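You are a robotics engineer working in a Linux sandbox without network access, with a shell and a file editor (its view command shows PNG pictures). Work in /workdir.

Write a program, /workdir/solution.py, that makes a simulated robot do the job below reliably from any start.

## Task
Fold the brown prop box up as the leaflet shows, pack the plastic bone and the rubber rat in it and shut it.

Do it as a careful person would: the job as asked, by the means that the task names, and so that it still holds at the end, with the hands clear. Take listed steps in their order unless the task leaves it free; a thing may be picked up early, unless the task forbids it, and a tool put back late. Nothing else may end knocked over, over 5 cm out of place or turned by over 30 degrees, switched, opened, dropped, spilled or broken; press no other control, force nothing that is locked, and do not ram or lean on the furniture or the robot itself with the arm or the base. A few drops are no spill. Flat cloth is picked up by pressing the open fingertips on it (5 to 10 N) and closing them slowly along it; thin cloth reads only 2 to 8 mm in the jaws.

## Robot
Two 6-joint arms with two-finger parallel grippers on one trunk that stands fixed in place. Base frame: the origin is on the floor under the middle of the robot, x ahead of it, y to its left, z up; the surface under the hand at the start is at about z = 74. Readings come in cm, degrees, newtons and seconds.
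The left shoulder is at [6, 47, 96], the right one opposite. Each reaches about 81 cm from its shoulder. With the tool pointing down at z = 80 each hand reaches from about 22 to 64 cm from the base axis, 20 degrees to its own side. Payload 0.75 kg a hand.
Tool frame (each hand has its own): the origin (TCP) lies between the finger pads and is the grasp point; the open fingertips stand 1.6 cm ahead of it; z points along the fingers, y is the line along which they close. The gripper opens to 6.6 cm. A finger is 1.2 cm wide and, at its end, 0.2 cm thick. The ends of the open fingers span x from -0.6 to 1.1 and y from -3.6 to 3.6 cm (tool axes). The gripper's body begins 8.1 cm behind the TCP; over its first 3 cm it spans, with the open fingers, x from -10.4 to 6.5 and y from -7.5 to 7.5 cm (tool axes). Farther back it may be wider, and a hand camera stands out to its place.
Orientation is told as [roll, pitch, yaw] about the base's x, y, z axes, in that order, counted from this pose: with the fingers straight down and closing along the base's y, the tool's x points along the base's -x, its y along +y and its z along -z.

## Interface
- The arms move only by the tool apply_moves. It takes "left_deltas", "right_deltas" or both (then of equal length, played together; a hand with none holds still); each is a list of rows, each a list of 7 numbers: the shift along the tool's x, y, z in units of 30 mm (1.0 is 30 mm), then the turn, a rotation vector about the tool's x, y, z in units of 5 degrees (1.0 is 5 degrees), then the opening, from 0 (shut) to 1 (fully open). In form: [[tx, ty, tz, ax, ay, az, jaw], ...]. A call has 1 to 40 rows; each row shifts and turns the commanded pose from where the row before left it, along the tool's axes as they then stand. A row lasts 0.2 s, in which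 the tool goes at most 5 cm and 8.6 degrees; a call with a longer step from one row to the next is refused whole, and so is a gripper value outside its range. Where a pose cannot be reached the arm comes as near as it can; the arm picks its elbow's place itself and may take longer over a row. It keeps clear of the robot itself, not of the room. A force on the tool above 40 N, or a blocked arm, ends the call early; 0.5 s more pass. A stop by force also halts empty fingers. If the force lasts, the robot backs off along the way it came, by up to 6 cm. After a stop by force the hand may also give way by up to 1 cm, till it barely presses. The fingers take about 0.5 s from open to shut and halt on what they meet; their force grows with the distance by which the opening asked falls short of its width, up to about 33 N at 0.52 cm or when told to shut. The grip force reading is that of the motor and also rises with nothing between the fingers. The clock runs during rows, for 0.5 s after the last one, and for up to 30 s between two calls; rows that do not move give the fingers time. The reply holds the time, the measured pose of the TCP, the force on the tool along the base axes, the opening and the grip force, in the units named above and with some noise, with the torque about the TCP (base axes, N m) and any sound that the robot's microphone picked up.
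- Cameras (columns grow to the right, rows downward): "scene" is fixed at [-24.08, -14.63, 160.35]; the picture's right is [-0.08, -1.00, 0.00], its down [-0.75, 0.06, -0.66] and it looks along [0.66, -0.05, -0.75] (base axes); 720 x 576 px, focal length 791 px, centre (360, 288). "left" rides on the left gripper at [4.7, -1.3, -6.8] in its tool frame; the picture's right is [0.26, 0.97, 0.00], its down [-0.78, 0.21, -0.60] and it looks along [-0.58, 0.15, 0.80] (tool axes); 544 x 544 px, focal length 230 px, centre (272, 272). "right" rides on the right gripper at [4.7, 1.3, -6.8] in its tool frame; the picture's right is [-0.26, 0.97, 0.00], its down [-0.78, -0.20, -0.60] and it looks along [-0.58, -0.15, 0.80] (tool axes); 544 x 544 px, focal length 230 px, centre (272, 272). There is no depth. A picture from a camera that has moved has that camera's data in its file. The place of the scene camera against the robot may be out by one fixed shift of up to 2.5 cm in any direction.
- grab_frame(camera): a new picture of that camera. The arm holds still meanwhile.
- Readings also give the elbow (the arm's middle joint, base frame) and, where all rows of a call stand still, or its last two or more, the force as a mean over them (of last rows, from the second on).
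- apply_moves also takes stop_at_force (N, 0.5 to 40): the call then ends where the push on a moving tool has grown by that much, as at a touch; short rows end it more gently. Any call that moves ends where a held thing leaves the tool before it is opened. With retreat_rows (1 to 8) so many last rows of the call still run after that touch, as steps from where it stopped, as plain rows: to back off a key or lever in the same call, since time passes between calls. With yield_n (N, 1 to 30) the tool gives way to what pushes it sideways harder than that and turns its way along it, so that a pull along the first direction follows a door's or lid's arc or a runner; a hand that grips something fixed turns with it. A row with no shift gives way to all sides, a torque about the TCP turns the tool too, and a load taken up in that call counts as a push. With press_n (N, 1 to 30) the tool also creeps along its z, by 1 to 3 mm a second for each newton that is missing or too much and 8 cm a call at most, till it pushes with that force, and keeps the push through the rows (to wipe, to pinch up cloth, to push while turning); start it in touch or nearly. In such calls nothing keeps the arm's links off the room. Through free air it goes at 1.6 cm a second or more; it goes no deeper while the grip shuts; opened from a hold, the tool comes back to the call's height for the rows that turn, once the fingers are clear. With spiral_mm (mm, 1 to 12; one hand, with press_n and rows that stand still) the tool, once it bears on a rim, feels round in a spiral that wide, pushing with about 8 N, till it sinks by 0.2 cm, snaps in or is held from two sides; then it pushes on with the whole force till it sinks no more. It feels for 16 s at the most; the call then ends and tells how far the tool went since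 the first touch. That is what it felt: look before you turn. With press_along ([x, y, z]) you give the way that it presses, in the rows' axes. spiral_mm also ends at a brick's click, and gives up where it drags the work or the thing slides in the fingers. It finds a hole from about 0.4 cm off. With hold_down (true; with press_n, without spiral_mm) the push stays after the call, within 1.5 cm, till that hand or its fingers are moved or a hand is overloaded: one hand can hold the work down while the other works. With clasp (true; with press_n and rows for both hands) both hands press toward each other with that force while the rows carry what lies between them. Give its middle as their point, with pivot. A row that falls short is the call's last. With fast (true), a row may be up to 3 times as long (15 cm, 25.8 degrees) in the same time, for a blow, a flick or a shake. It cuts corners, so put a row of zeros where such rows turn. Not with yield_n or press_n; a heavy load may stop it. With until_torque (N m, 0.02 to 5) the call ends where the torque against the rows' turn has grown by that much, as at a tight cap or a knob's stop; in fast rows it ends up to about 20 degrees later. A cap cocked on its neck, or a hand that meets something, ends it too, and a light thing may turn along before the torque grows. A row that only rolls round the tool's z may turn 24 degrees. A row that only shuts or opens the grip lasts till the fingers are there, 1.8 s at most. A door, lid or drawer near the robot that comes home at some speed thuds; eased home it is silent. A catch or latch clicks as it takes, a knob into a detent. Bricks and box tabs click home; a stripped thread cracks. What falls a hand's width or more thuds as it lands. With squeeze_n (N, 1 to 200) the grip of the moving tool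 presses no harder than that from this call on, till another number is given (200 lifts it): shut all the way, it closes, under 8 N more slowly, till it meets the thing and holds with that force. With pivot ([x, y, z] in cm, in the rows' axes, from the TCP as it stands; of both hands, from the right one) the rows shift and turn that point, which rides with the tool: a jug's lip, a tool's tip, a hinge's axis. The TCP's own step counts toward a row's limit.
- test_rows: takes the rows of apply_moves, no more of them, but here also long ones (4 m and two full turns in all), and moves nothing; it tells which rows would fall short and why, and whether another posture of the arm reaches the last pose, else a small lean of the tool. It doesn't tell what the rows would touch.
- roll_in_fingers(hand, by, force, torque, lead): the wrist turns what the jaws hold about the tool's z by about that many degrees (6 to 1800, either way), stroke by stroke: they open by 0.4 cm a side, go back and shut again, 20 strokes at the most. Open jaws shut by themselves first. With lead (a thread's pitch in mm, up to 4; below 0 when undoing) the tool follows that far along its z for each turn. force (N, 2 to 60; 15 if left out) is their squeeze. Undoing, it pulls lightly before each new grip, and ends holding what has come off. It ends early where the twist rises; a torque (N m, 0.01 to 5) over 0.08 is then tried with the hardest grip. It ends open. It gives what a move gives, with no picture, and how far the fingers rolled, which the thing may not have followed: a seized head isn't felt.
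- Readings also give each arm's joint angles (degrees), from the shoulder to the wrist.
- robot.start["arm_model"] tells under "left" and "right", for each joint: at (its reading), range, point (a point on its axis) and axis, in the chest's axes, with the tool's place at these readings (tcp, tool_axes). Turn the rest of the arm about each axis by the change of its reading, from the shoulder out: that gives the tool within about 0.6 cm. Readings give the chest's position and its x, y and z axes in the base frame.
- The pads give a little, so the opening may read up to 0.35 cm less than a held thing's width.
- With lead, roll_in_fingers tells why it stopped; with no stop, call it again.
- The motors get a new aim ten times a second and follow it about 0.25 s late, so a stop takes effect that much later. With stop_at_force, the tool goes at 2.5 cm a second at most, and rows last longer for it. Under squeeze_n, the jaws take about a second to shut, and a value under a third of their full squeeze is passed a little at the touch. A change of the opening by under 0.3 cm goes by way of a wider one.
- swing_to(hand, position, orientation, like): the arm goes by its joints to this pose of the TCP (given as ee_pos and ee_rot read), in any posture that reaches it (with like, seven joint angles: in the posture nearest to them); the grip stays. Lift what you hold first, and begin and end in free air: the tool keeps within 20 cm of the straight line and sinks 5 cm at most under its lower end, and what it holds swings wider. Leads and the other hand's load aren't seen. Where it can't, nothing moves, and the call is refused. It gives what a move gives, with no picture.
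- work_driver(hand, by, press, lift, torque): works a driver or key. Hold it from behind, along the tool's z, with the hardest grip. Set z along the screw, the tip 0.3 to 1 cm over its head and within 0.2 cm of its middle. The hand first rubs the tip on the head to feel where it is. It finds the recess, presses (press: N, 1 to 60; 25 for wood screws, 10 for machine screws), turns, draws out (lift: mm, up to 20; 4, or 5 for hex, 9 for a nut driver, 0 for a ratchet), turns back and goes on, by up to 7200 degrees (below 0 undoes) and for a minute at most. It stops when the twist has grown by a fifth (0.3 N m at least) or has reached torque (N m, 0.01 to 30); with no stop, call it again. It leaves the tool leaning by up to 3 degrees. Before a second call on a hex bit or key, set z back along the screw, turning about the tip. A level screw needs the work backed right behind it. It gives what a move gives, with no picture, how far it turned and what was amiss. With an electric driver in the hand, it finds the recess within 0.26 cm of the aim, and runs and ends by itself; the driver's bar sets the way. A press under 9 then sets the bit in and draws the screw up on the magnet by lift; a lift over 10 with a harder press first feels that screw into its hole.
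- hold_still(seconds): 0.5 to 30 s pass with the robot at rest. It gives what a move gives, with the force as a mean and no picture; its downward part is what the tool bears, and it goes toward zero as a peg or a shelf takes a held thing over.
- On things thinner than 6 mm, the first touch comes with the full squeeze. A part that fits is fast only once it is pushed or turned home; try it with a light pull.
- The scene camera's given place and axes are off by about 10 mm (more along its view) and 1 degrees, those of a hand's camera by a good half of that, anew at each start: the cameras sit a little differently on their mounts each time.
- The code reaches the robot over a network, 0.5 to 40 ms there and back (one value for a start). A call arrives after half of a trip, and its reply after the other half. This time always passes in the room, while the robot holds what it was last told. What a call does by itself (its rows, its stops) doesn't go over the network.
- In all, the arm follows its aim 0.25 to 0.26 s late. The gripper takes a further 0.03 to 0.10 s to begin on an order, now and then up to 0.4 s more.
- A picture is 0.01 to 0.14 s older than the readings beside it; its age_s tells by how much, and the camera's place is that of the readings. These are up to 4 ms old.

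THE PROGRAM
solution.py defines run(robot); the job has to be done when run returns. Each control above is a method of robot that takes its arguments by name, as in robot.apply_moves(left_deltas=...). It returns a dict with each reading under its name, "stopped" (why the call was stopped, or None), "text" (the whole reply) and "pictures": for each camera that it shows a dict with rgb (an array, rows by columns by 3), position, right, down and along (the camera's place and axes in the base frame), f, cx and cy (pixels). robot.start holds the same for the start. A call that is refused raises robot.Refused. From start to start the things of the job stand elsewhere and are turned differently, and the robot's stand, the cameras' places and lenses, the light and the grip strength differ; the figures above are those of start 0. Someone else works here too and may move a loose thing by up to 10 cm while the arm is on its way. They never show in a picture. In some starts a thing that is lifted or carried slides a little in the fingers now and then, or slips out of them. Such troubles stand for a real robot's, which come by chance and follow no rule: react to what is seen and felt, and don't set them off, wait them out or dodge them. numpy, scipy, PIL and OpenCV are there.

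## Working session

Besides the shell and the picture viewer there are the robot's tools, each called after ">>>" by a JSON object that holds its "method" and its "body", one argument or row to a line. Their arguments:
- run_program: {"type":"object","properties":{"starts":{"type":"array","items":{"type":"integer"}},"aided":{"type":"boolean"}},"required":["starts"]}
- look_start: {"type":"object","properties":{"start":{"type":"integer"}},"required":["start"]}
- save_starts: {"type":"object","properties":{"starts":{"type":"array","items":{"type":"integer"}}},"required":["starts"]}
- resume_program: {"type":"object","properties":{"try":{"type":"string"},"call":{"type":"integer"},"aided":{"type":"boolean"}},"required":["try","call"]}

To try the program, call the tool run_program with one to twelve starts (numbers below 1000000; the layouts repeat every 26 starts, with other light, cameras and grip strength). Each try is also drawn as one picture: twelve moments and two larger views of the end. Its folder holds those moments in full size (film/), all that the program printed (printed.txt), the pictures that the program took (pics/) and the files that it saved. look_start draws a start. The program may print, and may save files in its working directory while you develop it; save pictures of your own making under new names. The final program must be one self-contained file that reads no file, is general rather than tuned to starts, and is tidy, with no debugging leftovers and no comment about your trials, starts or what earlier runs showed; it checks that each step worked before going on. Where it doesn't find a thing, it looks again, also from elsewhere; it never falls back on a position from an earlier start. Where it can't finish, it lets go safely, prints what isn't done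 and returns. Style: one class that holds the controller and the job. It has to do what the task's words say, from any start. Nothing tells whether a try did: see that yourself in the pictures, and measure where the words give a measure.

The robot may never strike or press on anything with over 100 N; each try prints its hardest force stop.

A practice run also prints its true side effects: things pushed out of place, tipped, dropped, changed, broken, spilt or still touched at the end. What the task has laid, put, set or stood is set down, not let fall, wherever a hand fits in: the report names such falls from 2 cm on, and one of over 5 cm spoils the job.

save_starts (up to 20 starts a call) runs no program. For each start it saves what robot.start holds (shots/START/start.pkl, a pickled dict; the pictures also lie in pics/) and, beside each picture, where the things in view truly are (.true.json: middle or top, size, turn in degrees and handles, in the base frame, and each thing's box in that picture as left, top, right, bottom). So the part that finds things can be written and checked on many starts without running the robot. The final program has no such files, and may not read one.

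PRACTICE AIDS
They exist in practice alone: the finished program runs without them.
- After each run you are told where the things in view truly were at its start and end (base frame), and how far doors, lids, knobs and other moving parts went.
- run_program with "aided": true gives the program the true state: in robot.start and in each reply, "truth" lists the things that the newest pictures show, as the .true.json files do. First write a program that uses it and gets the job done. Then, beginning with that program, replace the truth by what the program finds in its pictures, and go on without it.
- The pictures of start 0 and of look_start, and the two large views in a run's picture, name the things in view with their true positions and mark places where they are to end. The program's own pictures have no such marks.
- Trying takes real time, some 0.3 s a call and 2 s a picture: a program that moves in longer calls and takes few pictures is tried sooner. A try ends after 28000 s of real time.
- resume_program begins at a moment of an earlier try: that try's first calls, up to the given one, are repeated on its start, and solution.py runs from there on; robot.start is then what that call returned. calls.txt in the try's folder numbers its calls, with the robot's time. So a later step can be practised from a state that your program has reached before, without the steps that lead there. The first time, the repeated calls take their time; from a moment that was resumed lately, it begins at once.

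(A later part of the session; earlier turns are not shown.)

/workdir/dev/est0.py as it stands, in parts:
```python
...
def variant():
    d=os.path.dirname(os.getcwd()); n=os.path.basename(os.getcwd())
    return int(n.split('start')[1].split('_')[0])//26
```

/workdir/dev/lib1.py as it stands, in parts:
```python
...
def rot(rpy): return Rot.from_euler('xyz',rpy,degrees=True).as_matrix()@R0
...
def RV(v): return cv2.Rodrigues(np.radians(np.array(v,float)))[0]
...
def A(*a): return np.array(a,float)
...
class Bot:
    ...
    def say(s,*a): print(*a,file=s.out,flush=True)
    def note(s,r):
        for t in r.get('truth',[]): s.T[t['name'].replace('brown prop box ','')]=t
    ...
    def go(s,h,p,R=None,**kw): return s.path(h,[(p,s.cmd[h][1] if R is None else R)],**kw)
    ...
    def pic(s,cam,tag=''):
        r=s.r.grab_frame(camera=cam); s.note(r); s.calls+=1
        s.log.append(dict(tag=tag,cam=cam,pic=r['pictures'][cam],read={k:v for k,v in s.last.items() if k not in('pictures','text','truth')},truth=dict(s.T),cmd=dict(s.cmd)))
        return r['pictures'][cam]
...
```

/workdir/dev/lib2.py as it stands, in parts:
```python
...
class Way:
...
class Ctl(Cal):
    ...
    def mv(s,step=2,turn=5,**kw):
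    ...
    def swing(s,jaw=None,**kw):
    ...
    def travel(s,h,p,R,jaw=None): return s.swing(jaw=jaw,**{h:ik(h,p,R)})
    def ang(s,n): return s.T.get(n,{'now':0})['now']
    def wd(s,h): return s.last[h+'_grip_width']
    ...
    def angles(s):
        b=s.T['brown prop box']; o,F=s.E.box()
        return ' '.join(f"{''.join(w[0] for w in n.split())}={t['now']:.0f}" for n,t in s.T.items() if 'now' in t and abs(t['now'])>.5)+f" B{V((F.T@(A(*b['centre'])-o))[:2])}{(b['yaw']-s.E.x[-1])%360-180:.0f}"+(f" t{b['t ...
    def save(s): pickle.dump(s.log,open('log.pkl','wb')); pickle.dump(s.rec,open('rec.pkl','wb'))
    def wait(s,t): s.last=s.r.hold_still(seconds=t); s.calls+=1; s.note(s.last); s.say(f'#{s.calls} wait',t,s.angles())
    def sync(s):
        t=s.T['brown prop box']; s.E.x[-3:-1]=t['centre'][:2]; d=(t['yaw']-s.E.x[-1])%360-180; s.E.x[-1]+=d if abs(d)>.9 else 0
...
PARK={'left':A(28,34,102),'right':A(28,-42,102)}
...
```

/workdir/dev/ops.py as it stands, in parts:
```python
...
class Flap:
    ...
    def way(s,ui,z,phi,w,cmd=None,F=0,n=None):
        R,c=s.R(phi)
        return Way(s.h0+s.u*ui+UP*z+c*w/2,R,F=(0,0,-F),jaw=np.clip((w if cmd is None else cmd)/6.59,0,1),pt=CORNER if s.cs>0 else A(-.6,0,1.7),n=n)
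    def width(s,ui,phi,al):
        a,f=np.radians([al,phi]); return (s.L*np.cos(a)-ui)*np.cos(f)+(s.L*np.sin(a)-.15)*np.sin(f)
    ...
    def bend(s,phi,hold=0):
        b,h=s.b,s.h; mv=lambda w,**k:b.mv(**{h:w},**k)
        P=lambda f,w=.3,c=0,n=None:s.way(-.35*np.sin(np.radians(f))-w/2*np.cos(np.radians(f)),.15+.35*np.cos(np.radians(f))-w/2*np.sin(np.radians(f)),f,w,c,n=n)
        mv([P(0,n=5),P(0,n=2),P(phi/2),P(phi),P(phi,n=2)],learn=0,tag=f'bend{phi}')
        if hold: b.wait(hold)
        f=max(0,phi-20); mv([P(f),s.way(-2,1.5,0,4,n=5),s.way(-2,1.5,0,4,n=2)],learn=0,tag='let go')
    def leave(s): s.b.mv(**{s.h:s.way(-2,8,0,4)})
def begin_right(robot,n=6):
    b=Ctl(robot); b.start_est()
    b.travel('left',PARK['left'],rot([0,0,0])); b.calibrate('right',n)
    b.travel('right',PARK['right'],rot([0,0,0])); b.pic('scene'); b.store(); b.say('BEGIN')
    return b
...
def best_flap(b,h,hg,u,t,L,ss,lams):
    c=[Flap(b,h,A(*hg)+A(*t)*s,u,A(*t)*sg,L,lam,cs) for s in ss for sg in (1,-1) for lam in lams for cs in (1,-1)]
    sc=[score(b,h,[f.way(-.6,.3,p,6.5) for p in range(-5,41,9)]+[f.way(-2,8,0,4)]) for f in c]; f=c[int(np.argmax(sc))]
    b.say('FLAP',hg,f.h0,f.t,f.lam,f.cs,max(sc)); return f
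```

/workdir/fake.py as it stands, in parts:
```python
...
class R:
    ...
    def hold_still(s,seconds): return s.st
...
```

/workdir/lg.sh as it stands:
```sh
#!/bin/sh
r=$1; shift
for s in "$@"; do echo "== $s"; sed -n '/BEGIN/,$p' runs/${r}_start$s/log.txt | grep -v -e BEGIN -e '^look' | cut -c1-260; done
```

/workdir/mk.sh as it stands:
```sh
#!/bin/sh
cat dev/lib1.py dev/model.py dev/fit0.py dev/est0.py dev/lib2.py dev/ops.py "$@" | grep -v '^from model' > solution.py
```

```bash
cd /workdir; ./lg.sh 015 15 41 | grep -v -e FLAP | cut -c1-200
```

```text
== 15
left s N2 F22 n4: g3.5 w5.73 2.8 4.9 6.8 0.4 g2.6 w5.71 -> 0.4
left s N4 F22 n4: g3.4 w5.74 2.8 5.2 7.2 0.3 0.3 g0.2 w4.34 -> 0.3
left s N8 F22 n4: g7.4 w5.58 2.7 4.7 7.1 9.1 11.6 13.9 0.1 g5.0 w5.52 -> 0.2
left s N8 F22 n1: g5.9 w5.44 2.7 4.8 6.9 9.1 11.2 13.5 0.1 g8.8 w5.38 -> 0.4
left s N12 F22 n4: g9.6 w5.46 2.2 4.6 7.0 8.7 0.1 g9.9 w5.42 -> 0.2
left s N12 F22 n1: g9.8 w5.57 2.3 4.8 7.1 8.8 11.2 0.1 g9.7 w5.52 -> 0.3
left s N18 F22 n4: g9.5 w4.16 3.8  -> 0.0
left s N30 F22 n2: g13.1 w4.32 3.2 5.1 7.1 8.9 10.5 12.7 14.4 g12.6 w4.3 -> 0.0
#92  r (8.2,0.1,7.9) e(0.1,0.1,-0.1) F(-2,-1,-8) w4.0 | fw=1 lfe=1 lbe=1 B(-1.4,-0.3)0 
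lid fl N2 F22 n4: g3.5 w4.7 2.9 5.1 7.7 9.5 0.8 0.8 0.8 g2.3 w3.42 -> 0.8
lid fl N4 F22 n4: g4.3 w4.66 3.2 5.5 7.7 10.0 12.3 14.3 0.3 g1.7 w4.61 -> 0.7
lid fl N8 F22 n4: g9.2 w4.59 3.0 5.3 7.3 9.7 11.8 14.2 16.5 g5.7 w4.5 -> 1.1
lid fl N8 F22 n1: g6.7 w4.53 3.3 5.9 8.2 10.3 12.7 14.6 16.9 g7.9 w4.45 -> 2.1
lid fl N12 F22 n4: g9.8 w4.64 4.9 6.9 9.0 10.8 12.9 15.1 16.6 g9.6 w3.66 -> 2.0
lid fl N12 F22 n1: g9.7 w4.62 4.9 7.1 9.6 11.4 14.0 16.0 18.5 g10.1 w4.45 -> 3.8
lid fl N18 F22 n4: g16.1 w4.54 6.8 8.8 10.7 12.6 14.7 16.5 18.3 g16.0 w3.74 -> 3.8
#174 - r (0.0,-31.7,0.2) e(0.0,-0.4,0.1) F(-3,0,-3) w4.1 | lfe=1 lf=5 B(0.1,0.5)0 stopped in row 3 (right hand): the force on the tool passed its limit at 41 N (the readings are from after the stop); 
#175 - r (0.0,-31.7,0.2) e(0.0,-0.4,0.0) F(-2,0,1) w3.5 | l=-1 lf=1 B(0.1,0.4)0 stopped in row 6 (right hand): the force on the tool passed its limit at 40 N (the readings are from after the stop); th
lid fl N30 F22 n2: g5.1 w4.14 0.6 0.4 g0.1 w3.55 -> 3.8
#178  r (-0.1,-29.7,7.9) e(-0.1,-0.1,-0.1) F(0,-2,-10) w4.0 | lf=4 B(-0.1,1.3)0 
== 41
left s N2 F22 n4: g2.2 w5.22 2.4 4.5 6.0 0.8 g2.1 w5.19 -> 0.8
left s N4 F22 n4: g2.9 w5.31 3.2 5.1 6.6 0.7 g2.4 w5.28 -> 0.7
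left s N8 F22 n4: g8.2 w5.34 2.8 4.9 7.3 9.3 11.4 13.1 0.1 g6.1 w5.28 -> 0.2
left s N8 F22 n1: g7.2 w5.46 2.3 4.6 6.9 9.1 11.3 0.1 g6.9 w5.43 -> 0.3
left s N12 F22 n4: g9.6 w4.74 2.8 4.6 6.6 8.5 10.4 12.1 0.1 g9.6 w4.5 -> 0.1
left s N12 F22 n1: g9.6 w4.95 3.3 5.0 6.9 8.7 10.6 12.6 14.4 g10.6 w4.71 -> 0.4
left s N18 F22 n4: g8.3 w4.14 2.5  -> 0.0
left s N30 F22 n2: g10.8 w4.29 3.4 5.3 7.2 9.4 11.0 0.0 g11.0 w4.29 -> 0.0
#92  r (8.2,-3.8,8.0) e(0.0,0.2,0.0) F(-1,-1,-9) w4.0 | rbe=1 lfe=1 B(-1.2,0.1)-1 
lid fl N2 F22 n4: g3.0 w4.71 2.6 5.0 7.3 9.1 10.4 0.5 0.5 g0.3 w3.57 -> 0.5
lid fl N4 F22 n4: g3.3 w4.68 2.7 4.9 7.1 8.5 1.0 g2.3 w4.65 -> 1.0
lid fl N8 F22 n4: g8.0 w4.65 3.6 5.9 8.3 10.3 12.5 14.7 17.1 g8.1 w4.53 -> 2.0
lid fl N8 F22 n1: g7.7 w4.65 4.7 6.7 9.2 11.0 13.1 15.9 17.9 g7.5 w4.53 -> 3.0
lid fl N12 F22 n4: g10.4 w4.65 5.8 7.6 9.6 11.6 13.2 15.1 16.9 g10.8 w3.72 -> 3.7
lid fl N12 F22 n1: g11.3 w4.65 6.9 8.5 10.7 12.2 13.3 14.7 16.6 g10.9 w3.72 -> 2.9
lid fl N18 F22 n4: g16.6 w4.62 7.4 8.7 g10.9 w3.39 -> 3.2
#167 - r (0.1,-31.8,0.1) e(0.1,-0.5,0.0) F(-3,-3,0) w4.8 | lf=4 B(-0.1,0.2)0 stopped in row 3 (right hand): the force on the tool passed its limit at 43 N (the readings are from after the stop); th
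lid fl N30 F22 n2: g0.1 w4.8 4.6  -> 2.9
#170  r (0.0,-29.5,7.9) e(0.0,0.1,-0.1) F(-2,-1,-10) w4.0 | lf=3 B(0.1,1.2)0 
```

```bash
cd /workdir; cat > dev/e13.py <<'E'
def raise_(f,name,sq=8,F=18,ui=-.5,top=42,goal=46):
    b,h=f.b,f.h; mv=lambda w,**k:b.mv(**{h:w},**{'tag':'-',**k}); out=name
    b.sync(); b.swing(**{h:f.way(ui,9,0,6.59)},tag='-'); b.pic(h)
    for k in range(5):
        b.sync(); al=b.ang(name)
        if al>goal: break
        p0=0 if al>8 else -2.3
        w0=f.width(ui,p0,al); W=min(6.59,w0+1); c=w0-1.5
        mv([f.way(ui,max(1.5,al/10),1,W),f.way(ui,1.2,1,W)]); mv([f.way(ui,.2,1,W,F=3,n=3),f.way(ui,.2,p0,W,F=F,n=4)])
        mv([f.way(ui,.2,p0,w0,c,F,n=1),f.way(ui,.2,p0,w0,c,F,n=6)],squeeze_n=sq,step=9); w1=b.wd(h)
        mv([f.way(ui,.2,p0+3,w0,c,F,n=3),f.way(ui,.2,top,w0-.15,c,F*.7)],turn=3.5); a=b.ang(name); w=b.wd(h)
        mv([f.way(ui,.3,top,W,F=F/2,n=1),f.way(ui,.3,top,W,F=F/2,n=2),f.way(ui,2,top,W,n=3)]); out+=f' [{al} w{w1-w0:.1f} {w-w0:.1f} a{a} ->{b.ang(name)}]'
    else: b.say(out); return False
    b.say(out); b.sync(); W=f.width(ui,0,al)+1.4
    mv([f.way(ui,4,0,W),f.way(ui,1.2,0,W)]); mv([f.way(ui,.3,0,W,F=3,n=3),f.way(ui,.3,0,W,F=6,n=2)])
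    return True
def about(w,p,ax,a):
    Q=RV(A(*ax)*a); return Way(A(*p)+Q@(w.p-A(*p)),Q@w.R,F=w.F,jaw=w.jaw,pt=w.pt)
def pinch(f,phi=0):
    P=lambda a,w=.3,c=0,n=None,F=0:f.way(-.35*np.sin(np.radians(a))-w/2*np.cos(np.radians(a)),.15+.35*np.cos(np.radians(a))-w/2*np.sin(np.radians(a)),a,w,c,n=n,F=F)
    f.b.mv(**{f.h:[P(phi,n=5),P(phi,n=3)]},squeeze_n=33,tag='pinch',learn=0); return P
def run(robot):
    b=begin_right(robot); v=variant(); lam=12; h='right'
    for sx,nm in ((1,'left'),(-1,'right')):
      try:
        f=best_flap(b,h,(sx*10.9,-8.32),(0,-1),(1,0),5.68,(0,),(lam,))
        if raise_(f,nm+' back ear',ui=-.3):
            P=pinch(f,[-15,0][v%2]); w=P([-15,0][v%2],F=3); hg=(sx*8.15,0,.15); ax=(0,-sx,0)
            b.mv(right=[about(w,hg,ax,a) for a in (10,20,30,40,48)],tag='wall',learn=0); b.pic('scene')
            w2=about(w,hg,ax,30); b.mv(right=w2,tag='back',learn=0); w2=about(w,hg,ax,30); w2.jaw=.3; w2.F*=0; w2.n=3
            b.mv(right=[w2,Way(w2.p-w2.R[:,2]*8)],tag='out')
            f=best_flap(b,h,(sx*8.15,0),(sx,0),(0,1),4.9,(0,2),(lam,))
            if raise_(f,nm+' side'):
                pinch(f)
                for phi,hold in [[(0,0),(0,20),(20,0),(20,0),(35,0)],[(10,0),(20,0),(20,10),(30,0)]][v%2]: f.bend(phi,hold)
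            f.leave()
      except RuntimeError as e: b.say(e); b.go('right',b.cmd['right'][0]+[0,0,8])
    f=best_flap(b,h,(0,-29.7),(0,-1),(1,0),3.95,(0,),(lam,))
    if raise_(f,'lid flap',sq=9):
        pinch(f); f.bend(22); f.bend(35)
    f.leave(); b.travel('right',PARK['right'],rot([0,0,0])); b.pic('scene'); b.wait(30); b.wait(30); b.save()
E
./mk.sh dev/e13.py; for s in 15 18 ; do python3 fake.py $s 60 | grep -e reach -e OUT -e Error -e FLAP; done
```

```text
FLAP (10.9, -8.32) [10.9  -8.32  0.  ] [1. 0. 0.] 12 1 14.217227635597855
FLAP (-10.9, -8.32) [-10.9   -8.32   0.  ] [-1. -0.  0.] 12 -1 19.77284794074142
FLAP (0, -29.7) [  0.  -29.7   0. ] [-1. -0.  0.] 12 -1 29.54388363645203
FLAP (10.9, -8.32) [10.9  -8.32  0.  ] [1. 0. 0.] 12 -1 -1.9642815189559428
no reach right [ 10.9  -10.26   1.99] [  36.07   70.23   34.93  -32.59   98.61 -129.19]
FLAP (-10.9, -8.32) [-10.9   -8.32   0.  ] [-1. -0.  0.] 12 1 17.58993193998623
FLAP (0, -29.7) [  0.  -29.7   0. ] [-1. -0.  0.] 12 -1 27.838308067509395
```

>>> {"method": "run_program", "body": {
  "starts": [15,41],
  "aided": true
}}

```text
start 15: the program ran to its end; ended at 438 s after 142 calls; force stops 0; side effects: none; picture: runs/016_start15/film.png
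truly, at the start (base frame, cm): brown prop box middle [40.5, -20.6, 74.1], turned 171.0 degrees; plastic bone middle [35.2, 7.5, 75.2], turned -18.0 degrees; brown prop box inside top [40.4, -20.7, 74.3], turned 171.0 degrees; rubber rat middle [54.8, 8.9, 75.3], turned -136.0 degrees; brown prop box right side middle [30.0, -18.8, 74.1], turned to 0.0 degrees (shut 90.0, open 0.0); brown prop box right front ear middle [31.8, -7.7, 74.1], turned to -0.0 degrees (shut 90.0, open 0.0); brown prop box front wall middle [42.3, -9.6, 74.1], turned to -0.0 degrees (shut 90.0, open 0.0); brown prop box wall top middle [42.7, -6.8, 74.1], turned to -0.0 degrees (shut 90.0, open 0.0); brown prop box right back ear middle [28.2, -29.8, 74.1], turned to 0.0 degrees (shut 90.0, open 0.0); brown prop box inner wall middle [43.2, -4.1, 74.1], turned to 0.0 degrees (shut 90.0, open 0.0); brown prop box back wall middle [38.6, -31.5, 74.1], turned to -0.0 degrees (shut 90.0, open 0.0); brown prop box left side middle [50.9, -22.3, 74.1], turned to 0.0 degrees (shut 90.0, open 0.0); brown prop box left front ear middle [52.8, -11.2, 74.1], turned to -0.0 degrees (shut 90.0, open 0.0); brown prop box left back ear middle [49.1, -33.2, 74.1], turned to 0.0 degrees (shut 90.0, open 0.0); brown prop box right lid wing middle [27.4, -40.8, 74.1], turned to 0.0 degrees (shut 90.0, open 0.0); brown prop box lid middle [36.9, -42.0, 74.1], turned to 0.0 degrees (shut 90.0, open 0.0)
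truly, at the end (base frame, cm): brown prop box middle [49.7, -14.9, 74.2], turned 171.0 degrees; plastic bone middle [35.2, 7.5, 75.2], turned -18.0 degrees; brown prop box inside top [49.6, -15.1, 74.3], turned 171.0 degrees; rubber rat middle [54.8, 8.9, 75.3], turned -136.0 degrees; brown prop box right lid wing middle [36.9, -35.2, 74.2], turned to 0.8 degrees (shut 90.0, open 0.0); brown prop box lid flap middle [45.1, -45.2, 76.0], turned to 65.8 degrees (shut 90.0, open 0.0); brown prop box right back ear middle [40.2, -23.7, 77.3], turned to 48.2 degrees (shut 90.0, open 0.0); brown prop box lid middle [46.4, -36.4, 74.1], turned to 0.0 degrees (shut 90.0, open 0.0); brown prop box back wall middle [48.0, -25.9, 74.2], turned to -0.0 degrees (shut 90.0, open 0.0); brown prop box left lid wing middle [55.9, -38.1, 74.2], turned to 1.2 degrees (shut 90.0, open 0.0); brown prop box right side middle [40.1, -13.4, 76.1], turned to 51.5 degrees (shut 90.0, open 0.0); brown prop box left back ear middle [58.6, -26.5, 76.2], turned to 47.3 degrees (shut 90.0, open 0.0)
truly, parts that move: brown prop box right side turns from 90 (shut) to 0 (open) degrees: 0 at the start, -0.4 to 95.3 on the way, 51.5 at the end; brown prop box right front ear turns from 90 (shut) to 0 (open) degrees: -0 at the start, -0 to 0.3 on the way, 0.2 at the end; brown prop box front wall turns from 90 (shut) to 0 (open) degrees: -0 at the start, -0 to 0.7 on the way, 0 at the end; brown prop box wall top turns from 90 (shut) to 0 (open) degrees: -0 at the start, -0.1 to -0 on the way, -0.1 at the end; brown prop box right back ear turns from 90 (shut) to 0 (open) degrees: 0 at the start, 0 to 98 on the way, 48.2 at the end; brown prop box inner wall turns from 90 (shut) to 0 (open) degrees: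 0 at the start, 0 to 0 on the way, 0 at the end; brown prop box back wall turns from 90 (shut) to 0 (open) degrees: -0 at the start, -3 to 0.2 on the way, -0 at the end; brown prop box left side turns from 90 (shut) to 0 (open) degrees: 0 at the start, -0.2 to 1.9 on the way, 0.7 at the end

start 41: the program ran to its end; ended at 404 s after 135 calls; force stops 0; side effects: none; picture: runs/016_start41/film.png
truly, at the start (base frame, cm): brown prop box middle [40.5, -20.6, 74.1], turned 171.0 degrees; plastic bone middle [35.2, 7.5, 75.2], turned -18.0 degrees; brown prop box inside top [40.4, -20.7, 74.3], turned 171.0 degrees; rubber rat middle [54.8, 8.9, 75.3], turned -136.0 degrees; brown prop box left back ear middle [49.1, -33.2, 74.1], turned to 0.0 degrees (shut 90.0, open 0.0); brown prop box back wall middle [38.6, -31.5, 74.1], turned to -0.0 degrees (shut 90.0, open 0.0); brown prop box left side middle [50.9, -22.3, 74.1], turned to 0.0 degrees (shut 90.0, open 0.0); brown prop box left lid wing middle [46.3, -43.9, 74.1], turned to 0.0 degrees (shut 90.0, open 0.0); brown prop box lid middle [36.9, -42.0, 74.1], turned to 0.0 degrees (shut 90.0, open 0.0); brown prop box right back ear middle [28.2, -29.8, 74.1], turned to 0.0 degrees (shut 90.0, open 0.0); brown prop box right side middle [30.0, -18.8, 74.1], turned to 0.0 degrees (shut 90.0, open 0.0); brown prop box left front ear middle [52.8, -11.2, 74.1], turned to -0.0 degrees (shut 90.0, open 0.0); brown prop box right lid wing middle [27.4, -40.8, 74.1], turned to 0.0 degrees (shut 90.0, open 0.0); brown prop box front wall middle [42.3, -9.6, 74.1], turned to -0.0 degrees (shut 90.0, open 0.0); brown prop box lid flap middle [35.3, -52.0, 74.1], turned to 0.0 degrees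 (shut 90.0, open 0.0); brown prop box wall top middle [42.7, -6.8, 74.1], turned to -0.0 degrees (shut 90.0, open 0.0)
truly, at the end (base frame, cm): brown prop box middle [48.5, -13.6, 74.2], turned 171.0 degrees; brown prop box inside top [48.5, -13.7, 74.4], turned 171.0 degrees; rubber rat middle [54.8, 9.0, 75.3], turned -136.0 degrees; brown prop box right lid wing middle [35.6, -33.9, 74.2], turned to 1.0 degrees (shut 90.0, open 0.0); brown prop box lid flap middle [43.8, -43.9, 76.0], turned to 66.1 degrees (shut 90.0, open 0.0); brown prop box right back ear middle [39.2, -22.7, 77.3], turned to 39.6 degrees (shut 90.0, open 0.0); brown prop box lid middle [45.2, -35.0, 74.2], turned to 2.2 degrees (shut 90.0, open 0.0); brown prop box back wall middle [46.8, -24.6, 74.2], turned to -2.8 degrees (shut 90.0, open 0.0); brown prop box left lid wing middle [54.6, -36.8, 74.2], turned to 1.1 degrees (shut 90.0, open 0.0); brown prop box right side middle [39.3, -12.1, 76.4], turned to 61.9 degrees (shut 90.0, open 0.0); brown prop box left back ear middle [57.3, -25.8, 75.7], turned to 29.5 degrees (shut 90.0, open 0.0)
truly, parts that move: brown prop box left back ear turns from 90 (shut) to 0 (open) degrees: 0 at the start, 0 to 65.2 on the way, 29.5 at the end; brown prop box back wall turns from 90 (shut) to 0 (open) degrees: -0 at the start, -18.1 to 0.1 on the way, -2.8 at the end; brown prop box left side turns from 90 (shut) to 0 (open) degrees: 0 at the start, -0.3 to 2.6 on the way, 0.6 at the end; brown prop box left lid wing turns from 90 (shut) to 0 (open) degrees: 0 at the start, 0 to 1.2 on the way, 1.1 at the end; brown prop box lid turns from 90 (shut) to 0 (open) degrees: 0 at the start, -0.2 to 14.4 on the way, 2.2 at the end; brown prop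 box right back ear turns from 90 (shut) to 0 (open) degrees: 0 at the start, 0 to 99.4 on the way, 39.6 at the end; brown prop box right side turns from 90 (shut) to 0 (open) degrees: 0 at the start, -0.4 to 111.6 on the way, 61.9 at the end; brown prop box left front ear turns from 90 (shut) to 0 (open) degrees: -0 at the start, -0 to 2.5 on the way, 1.1 at the end
```

```bash
cd /workdir; ./lg.sh 016 15 41 | grep -v -e FLAP | cut -c1-200
```

```text
== 15
left back ear [0.0 w-0.3 -0.6 a45.2 ->17.9] [17.9 w-0.4 -0.6 a60.0 ->26.8] [26.8 w-0.5 -0.8 a69.8 ->32.4] [32.4 w-1.4 -1.6 a88.4 ->44.1] [44.1 w-1.4 -1.6 a97.7 ->49.5]
right back ear [0.2 w0.2 -0.4 a47.2 ->19.1] [19.1 w-0.2 -0.5 a63.8 ->30.0] [30.0 w-0.2 -1.6 a89.5 ->43.2] [43.2 w-1.4 -1.6 a98.0 ->49.5]
#67 pinch r (-10.9,-8.4,0.6) e(0.0,0.0,0.1) F(9,7,-2) w0.2 | rbe=74 bw=-1 lbe=48 B(0.1,0.0)0 
#68 wall r (-9.2,-8.1,3.4) e(0.5,0.3,1.0) F(-20,-7,26) w0.2 | rs=43 rbe=75 bw=-1 ls=2 lbe=48 l=2 llw=2 B(0.8,0.2)0 t3 
#70 back r (-10.1,-8.3,1.8) e(0.2,0.1,0.0) F(12,6,-7) w0.2 | rs=29 rbe=75 ls=1 lbe=48 llw=1 B(0.4,0.0)0 
#71 out r (-4.8,-10.5,7.6) e(0.3,-0.1,0.1) F(1,0,-6) w2.0 | rs=20 rbe=50 ls=1 lbe=48 llw=1 B(1.0,0.4)0 
right side [19.5 w-0.3 -0.7 a64.6 ->29.5] [29.5 w-0.3 -0.7 a75.5 ->36.0] [36.0 w-0.3 -0.9 a83.1 ->40.3] [40.3 w-1.0 -1.5 a92.6 ->48.2]
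#96 pinch r (-8.1,0.0,0.4) e(0.0,0.0,-0.1) F(-10,-12,4) w0.3 | rs=82 rbe=49 ls=1 lbe=48 llw=1 B(0.1,0.1)1 t1 
#97 bend0 r (-8.1,0.0,0.5) e(0.1,0.0,0.0) F(-9,-11,4) w0.3 | rs=82 rbe=49 ls=1 lbe=48 llw=1 B(0.2,0.1)1 t1 
#98 let go r (-8.0,0.2,1.7) e(0.2,0.2,0.2) F(2,3,-8) w4.1 | rs=48 rbe=49 ls=1 lbe=48 llw=1 B(1.9,0.1)0 
#99 bend0 r (-7.3,0.1,1.9) e(0.9,0.1,1.4) F(-6,-11,25) w1.2 | rs=60 rbe=49 ls=1 lbe=48 llw=1 B(2.4,0.0)-1 
#100 wait 20 rs=63 rbe=49 ls=1 lbe=48 llw=1 B(2.5,0.2)-1
#101 let go r (-7.8,0.1,2.0) e(0.3,0.1,0.5) F(0,-1,-6) w4.0 | rs=48 rbe=49 ls=1 lbe=48 llw=1 B(2.9,0.2)-1 
#102 bend20 r (-6.7,0.4,2.5) e(1.3,0.4,2.0) F(-8,-15,24) w1.4 | rs=70 rbe=49 ls=1 lbe=48 llw=1 B(2.9,0.4)-1 
#103 let go r (-8.0,0.2,2.3) e(0.2,0.2,0.8) F(1,1,-2) w4.0 | rs=48 rbe=49 ls=1 lbe=48 llw=1 B(2.7,0.6)-1 
#104 bend20 r (-6.9,0.4,2.6) e(1.1,0.4,2.1) F(-12,-17,25) w1.4 | rs=71 rbe=49 ls=1 lbe=48 llw=1 B(2.7,0.9)-1 
#105 let go r (-8.0,0.3,2.2) e(0.1,0.3,0.7) F(2,0,-3) w4.0 | rs=48 rbe=49 ls=1 lbe=48 llw=1 B(2.8,0.9)-1 
#106 bend35 r (-6.4,0.5,2.7) e(1.5,0.5,2.2) F(-9,-13,24) w1.1 | rs=95 fw=1 rbe=48 bw=-3 ls=1 lfe=1 lbe=48 l=2 llw=1 B(2.0,1.4)1 t1 
#107 let go r (-8.1,0.2,1.6) e(0.1,0.2,0.1) F(10,14,-6) w4.0 | rs=52 rbe=48 ls=1 lbe=48 llw=1 B(2.0,1.3)0 
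#108  r (-8.3,0.1,8.1) e(-0.1,0.1,0.1) F(-1,-1,-8) w4.0 | rs=52 rbe=48 ls=1 lbe=48 llw=1 B(2.0,1.3)0 
lid flap [0.0 w-0.0 -0.4 a48.2 ->20.8] [20.8 w-0.1 -0.5 a68.1 ->31.6] [31.6 w-0.2 -0.7 a77.6 ->39.0] [39.0 w-1.1 -1.5 a102.7 ->52.0]
#133 pinch r (-0.1,-29.8,0.3) e(-0.1,-0.1,-0.2) F(-10,-3,1) w0.2 | rs=52 rbe=48 ls=1 lbe=47 rlw=1 llw=1 lf=89 B(0.3,-0.3)-1 
#134 bend22 r (0.2,-29.7,0.6) e(0.2,-0.1,0.1) F(-12,-7,5) w0.2 | rs=52 rbe=48 ls=1 lbe=47 rlw=1 l=1 llw=1 lf=109 B(0.3,-0.1)0 
#135 let go r (0.0,-29.7,1.8) e(0.0,0.0,0.3) F(14,2,-7) w4.0 | rs=52 rbe=48 ls=1 lbe=47 rlw=1 llw=1 lf=58 B(0.4,0.4)0 
#136 bend35 r (0.3,-29.3,1.0) e(0.3,0.2,0.6) F(-14,-5,11) w0.2 | rs=52 rbe=48 ls=1 lbe=47 rlw=1 llw=1 lf=123 B(0.7,-0.2)-1 
#137 let go r (0.3,-29.7,1.8) e(0.3,0.0,0.3) F(15,2,-7) w4.0 | rs=52 rbe=48 ls=1 lbe=47 rlw=1 llw=1 lf=66 B(0.8,0.6)-1 
#138  r (0.2,-29.9,8.2) e(0.2,-0.2,0.2) F(-2,0,-9) w4.0 | rs=52 rbe=48 ls=1 lbe=47 rlw=1 llw=1 lf=66 B(0.8,0.6)-1 
#139  r (-16.3,-28.8,26.0) e(-0.2,0.0,-0.1) F(12,3,3) w4.0 | rs=52 rbe=48 ls=1 lbe=47 rlw=1 llw=1 lf=66 B(0.8,0.6)-1 
#141 wait 30 rs=52 rbe=48 ls=1 lbe=47 rlw=1 llw=1 lf=66 B(0.8,0.6)-1
#142 wait 30 rs=52 rbe=48 ls=1 lbe=47 rlw=1 llw=1 lf=66 B(0.8,0.6)-1
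== 41
#31 - r (10.8,-10.1,0.3) e(-0.1,-0.2,-2.0) F(9,6,3) w3.8 | lbe=49 B(0.0,-0.2)-0 stopped in row 6 (right hand): the held thing left the tool; the commanded pose is now the measured one
#41 - r (10.7,-10.0,0.1) e(-0.2,-0.2,-2.2) F(2,2,1) w3.9 | lbe=43 B(0.0,-0.1)0 stopped in row 2 (right hand): the held thing left the tool; the commanded pose is now the measured one
left back ear [0.0 w-0.3 -0.6 a45.0 ->17.8] [17.8 w-0.4 -0.7 a60.2 ->27.7] [27.7 w-1.4 -1.6 a49.1 ->28.3] [28.3 w-0.2 -0.5 a65.2 ->30.8] [30.8 w-1.3 -1.2 a42.8 ->31.2]
right back ear [0.1 w-0.3 -0.5 a46.8 ->18.7] [18.7 w-0.3 -0.6 a63.3 ->28.8] [28.8 w-1.3 -1.7 a89.4 ->44.4] [44.4 w-1.4 -1.7 a99.4 ->50.5]
#67 pinch r (-11.0,-8.3,0.5) e(-0.1,0.0,0.0) F(-8,-8,3) w0.2 | lbe=30 bw=-1 rbe=89 B(0.1,-0.1)-1 t1 
#68 wall r (-9.3,-8.1,3.0) e(0.4,0.2,0.6) F(-17,-7,18) w0.2 | lbe=30 ls=2 llw=1 l=1 rbe=90 rs=41 B(0.9,0.2)0 t2 
#70 back r (-10.2,-8.3,1.8) e(0.2,0.0,0.0) F(13,7,-8) w0.2 | lbe=30 ls=1 llw=1 rbe=89 rs=26 B(0.5,0.0)0 t1 
#71 out r (-5.1,-8.3,7.8) e(-0.1,0.0,0.1) F(-14,-8,3) w2.0 | lbe=30 ls=1 llw=1 rbe=50 rs=18 B(1.4,1.2)-2 
right side [18.2 w-0.1 -0.7 a63.1 ->29.4] [29.4 w-0.3 -1.0 a77.7 ->37.1] [37.1 w-1.1 -1.4 a92.7 ->48.2]
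#91 pinch r (-8.0,-0.1,0.5) e(0.1,-0.1,0.0) F(-11,-13,4) w0.3 | lbe=30 ls=1 llw=1 rbe=50 rs=83 B(0.2,0.0)0 t1 
#92 bend10 r (-8.0,0.0,0.5) e(0.1,0.0,0.0) F(-11,-14,4) w0.4 | lbe=30 ls=1 llw=1 rbe=50 rs=92 B(0.2,0.1)0 t1 
#93 let go r (-8.2,0.0,1.7) e(0.0,0.0,0.2) F(4,5,-8) w4.0 | lbe=30 ls=1 llw=1 rbe=50 rs=50 B(1.6,0.1)-1 
#94 bend20 r (-7.5,0.2,1.8) e(0.6,0.2,1.3) F(-12,-14,18) w0.4 | lbe=30 bw=-10 ls=1 llw=1 l=7 rbe=50 rs=100 lfe=2 fw=2 B(0.6,0.2)0 t2 
#95 let go r (-8.2,0.0,1.6) e(-0.1,0.0,0.1) F(2,3,-7) w4.0 | lbe=30 ls=1 llw=1 rbe=49 rs=54 lfe=1 fw=1 B(1.2,0.3)0 
#96 bend20 r (-7.4,0.3,1.5) e(0.6,0.3,1.0) F(-11,-12,14) w0.3 | lbe=30 bw=-10 ls=1 llw=1 l=8 rbe=49 rs=101 lfe=2 fw=2 B(0.6,0.4)0 t2 
#97 wait 10 lbe=30 bw=-10 ls=1 llw=1 l=8 rbe=44 rs=102 lfe=2 fw=2 rfe=-1 B(0.6,0.4)0 t2
#98 let go r (-8.1,0.1,1.7) e(0.0,0.1,0.2) F(6,9,-8) w4.0 | lbe=30 ls=1 llw=1 rbe=43 rs=60 lfe=1 fw=1 rfe=-1 B(0.8,0.3)0 
#99 bend30 r (-7.7,0.4,1.6) e(0.3,0.4,1.2) F(-12,-13,17) w0.3 | lbe=30 bw=-18 ls=1 llw=1 l=14 rbe=42 rs=112 lfe=2 fw=2 wt=2 rfe=-2 B(0.2,0.5)0 t4 
#100 let go r (-8.0,0.2,1.6) e(0.1,0.2,0.1) F(10,16,-6) w4.0 | lbe=30 bw=-2 ls=1 llw=1 l=2 rbe=39 rs=62 lfe=1 fw=1 wt=1 rfe=-1 B(1.1,0.6)0 t1 
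#101  r (-8.2,0.1,8.1) e(0.0,0.1,0.1) F(1,0,-8) w4.0 | lbe=30 bw=-2 ls=1 llw=1 l=2 rbe=39 rs=62 lfe=1 fw=1 wt=1 rfe=-1 B(1.1,0.6)0 t1 
lid flap [0.3 w0.1 -0.7 a45.9 ->19.7] [19.7 w0.0 -0.6 a63.8 ->29.2] [29.2 w-0.3 -1.0 a81.1 ->39.1] [39.1 w-1.2 -1.6 a102.1 ->51.8]
#126 pinch r (0.0,-29.7,0.4) e(0.0,0.0,-0.1) F(-13,-3,3) w0.2 | lbe=30 bw=-3 ls=1 llw=1 l=3 rbe=40 rs=62 lfe=1 rlw=1 fw=1 lf=89 wt=1 rfe=-1 B(0.4,-0.1)0 t1 
#127 bend22 r (0.1,-29.6,0.5) e(0.1,0.0,0.0) F(-11,-6,4) w0.2 | lbe=30 bw=-3 ls=1 llw=1 l=3 rbe=40 rs=62 lfe=1 rlw=1 fw=1 lf=108 wt=1 rfe=-1 B(0.6,0.1)0 t1 
#128 let go r (0.0,-29.7,1.5) e(0.0,0.0,0.0) F(11,3,-8) w4.0 | lbe=30 bw=-3 ls=1 llw=1 l=2 rbe=40 rs=62 lfe=1 rlw=1 fw=1 lf=58 wt=1 rfe=-1 B(0.6,0.8)0 t1 
#129 bend35 r (0.2,-29.3,0.9) e(0.2,0.2,0.4) F(-9,-3,11) w0.2 | lbe=30 bw=-3 ls=1 llw=1 l=2 rbe=40 rs=62 lfe=1 rlw=1 fw=1 lf=125 wt=1 rfe=-1 B(0.9,-0.2)-1 t1 
#130 let go r (0.1,-29.6,1.6) e(0.1,0.1,0.1) F(14,3,-7) w4.0 | lbe=30 bw=-3 ls=1 llw=1 l=2 rbe=40 rs=62 lfe=1 rlw=1 lf=66 wt=1 rfe=-1 B(1.0,0.7)-1 t1 
#131  r (0.0,-29.7,8.0) e(0.0,0.0,0.0) F(-2,0,-9) w4.0 | lbe=30 bw=-3 ls=1 llw=1 l=2 rbe=40 rs=62 lfe=1 rlw=1 lf=66 wt=1 rfe=-1 B(1.0,0.7)-1 t1 
#132  r (-14.6,-29.7,25.9) e(-0.1,0.1,-0.2) F(11,3,3) w4.0 | lbe=30 bw=-3 ls=1 llw=1 l=2 rbe=40 rs=62 lfe=1 rlw=1 lf=66 wt=1 rfe=-1 B(1.0,0.7)-1 t1 
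#134 wait 30 lbe=30 bw=-3 ls=1 llw=1 l=2 rbe=40 rs=62 lfe=1 rlw=1 lf=66 wt=1 rfe=-1 B(1.0,0.7)-1 t1
#135 wait 30 lbe=30 bw=-3 ls=1 llw=1 l=2 rbe=40 rs=62 lfe=1 rlw=1 lf=66 wt=1 rfe=-1 B(1.0,0.7)-1 t1
```

```bash
cd /workdir; python3 - <<'E'
s=open('dev/e13.py').read(); s=s[:s.index('def run(robot)')]
open('dev/ops2.py','w').write(s)
E
cat > dev/e14.py <<'E'
def fold_over(f,name,ui,pts,F=16,sq=20,holds=(0,)):
    """inner tip stays at ui; outer tip goes through pts (u,z)"""
    b,h=f.b,f.h; mv=lambda w,**k:b.mv(**{h:w},**{'tag':'-',**k})
    def O(u,z,F=F,n=None,up=0):
        d=A(u-ui,z-.2); return f.way(ui,.2+up,np.degrees(np.arctan2(d[1],d[0])),np.linalg.norm(d),F=F,n=n)
    out=name
    for t in holds:
        b.sync(); mv([O(*pts[0],F=0,up=5.5)]); mv([O(*pts[0],F=0,up=1)]); mv([O(*pts[0],F=3,n=3),O(*pts[0],n=3)])
        for p in pts[1:]: mv([O(*p,n=2),O(*p,n=1)],squeeze_n=sq); out+=f" {b.ang(name)}/{b.last[h+'_grip_force']:.0f}"
        for i in range(int(np.ceil(t/30))): b.last=b.r.hold_still(seconds=min(30,t-30*i)); b.note(b.last)
        out+=f' hold{t}:{b.ang(name)}/{b.last[h+"_grip_force"]:.0f}'
        mv([O(*p,n=2) for p in pts[::-1]]); out+=f' ->{b.ang(name)};\n   '; mv([O(*pts[0],F=0,up=6,n=5)])
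    b.say(out,b.angles())
def run(robot):
    b=begin_right(robot); v=variant(); lam=8; h='right'
    f=best_flap(b,h,(0,-29.7),(0,-1),(1,0),3.95,(0,),(lam,))
    if raise_(f,'lid flap',sq=9,goal=36):
        if v==0: fold_over(f,'lid flap',-2.5,[(3.8,.8),(1.5,1.2),(.15,1.2)],holds=(0,5,10,20,40,80,160))
        else:
            fold_over(f,'lid flap',-2.5,[(3.8,.8),(1.5,1.2),(.15,1.6),(-.9,2.2)])
            fold_over(f,'lid flap',-4.2,[(2.3,1.),(.3,2.8),(-1.3,2.4),(-2.6,1.3),(-3.2,.6)],holds=(0,10,30))
    f.leave()
    if v==0:
        f=best_flap(b,h,(0,14.24),(0,1),(1,0),4.58,(0,),(lam,)); raise_(f,'inner wall',ui=-1.1); b.say(b.angles())
    else:
        f=best_flap(b,h,(7.7,-23.5),(1,0),(0,1),3.98,(0,),(lam,)); raise_(f,'left lid wing'); b.say(b.angles())
    f.leave(); b.travel('right',PARK['right'],rot([0,0,0])); b.pic('scene'); b.save()
E
./mk.sh dev/ops2.py dev/e14.py; for s in 15 41 ; do python3 fake.py $s 60 | grep -e reach -e OUT -e Error -e FLAP; done
```

```text
FLAP (0, -29.7) [  0.  -29.7   0. ] [-1. -0.  0.] 8 -1 24.21360912478781
FLAP (0, 14.24) [ 0.   14.24  0.  ] [1. 0. 0.] 8 1 3.0329086523152853Traceback (most recent call last):
  File "/workdir/fake.py", line 25, in <module>
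    g['run'](R()); print(''.join(open('log.txt').readlines()[-int(sys.argv[2]):]))
    ~~~~~~~~^^^^^
  File "solution.py", line 491, in run
    f=best_flap(b,h,(7.7,-23.5),(1,0),(0,1),3.98,(0,),(lam,)); raise_(f,'left lid wing'); b.say(b.angles())
                                                               ~~~~~~^^^^^^^^^^^^^^^^^^^
  File "solution.py", line 455, in raise_
    mv([f.way(ui,.2,p0+3,w0,c,F,n=3),f.way(ui,.2,top,w0-.15,c,F*.7)],turn=3.5); a=b.ang(name); w=b.wd(h)
    ~~^^^^^^^^^^^^^^^^^^^^^^^^^^^^^^^^^^^^^^^^^^^^^^^^^^^^^^^^^^^^^^^^^^^^^^^^
  File "solution.py", line 446, in <lambda>
    b,h=f.b,f.h; mv=lambda w,**k:b.mv(**{h:w},**{'tag':'-',**k}); out=name
                                 ~~~~^^^^^^^^^^^^^^^^^^^^^^^^^^^
  File "solution.py", line 354, in mv
    q=s.solve(h,p+(w.p-p)*t,RV(rv*t)@R,s.pt[h],q); seq[h].append((q,F+(Fb@w.F-F)*t,j+(w.jaw-j)*t))
  File "solution.py", line 333, in solve
    if margin(q)<2: s.save(); raise RuntimeError(f'no reach {h} {pb} {q}')
                              ^^^^^^^^^^^^^^^^^^^^^^^^^^^^^^^^^^^^^^^^^^^^
RuntimeError: no reach right [  9.02 -23.5    1.18] [   2.88   22.24  133.21  153.72    5.15 -233.35]
```

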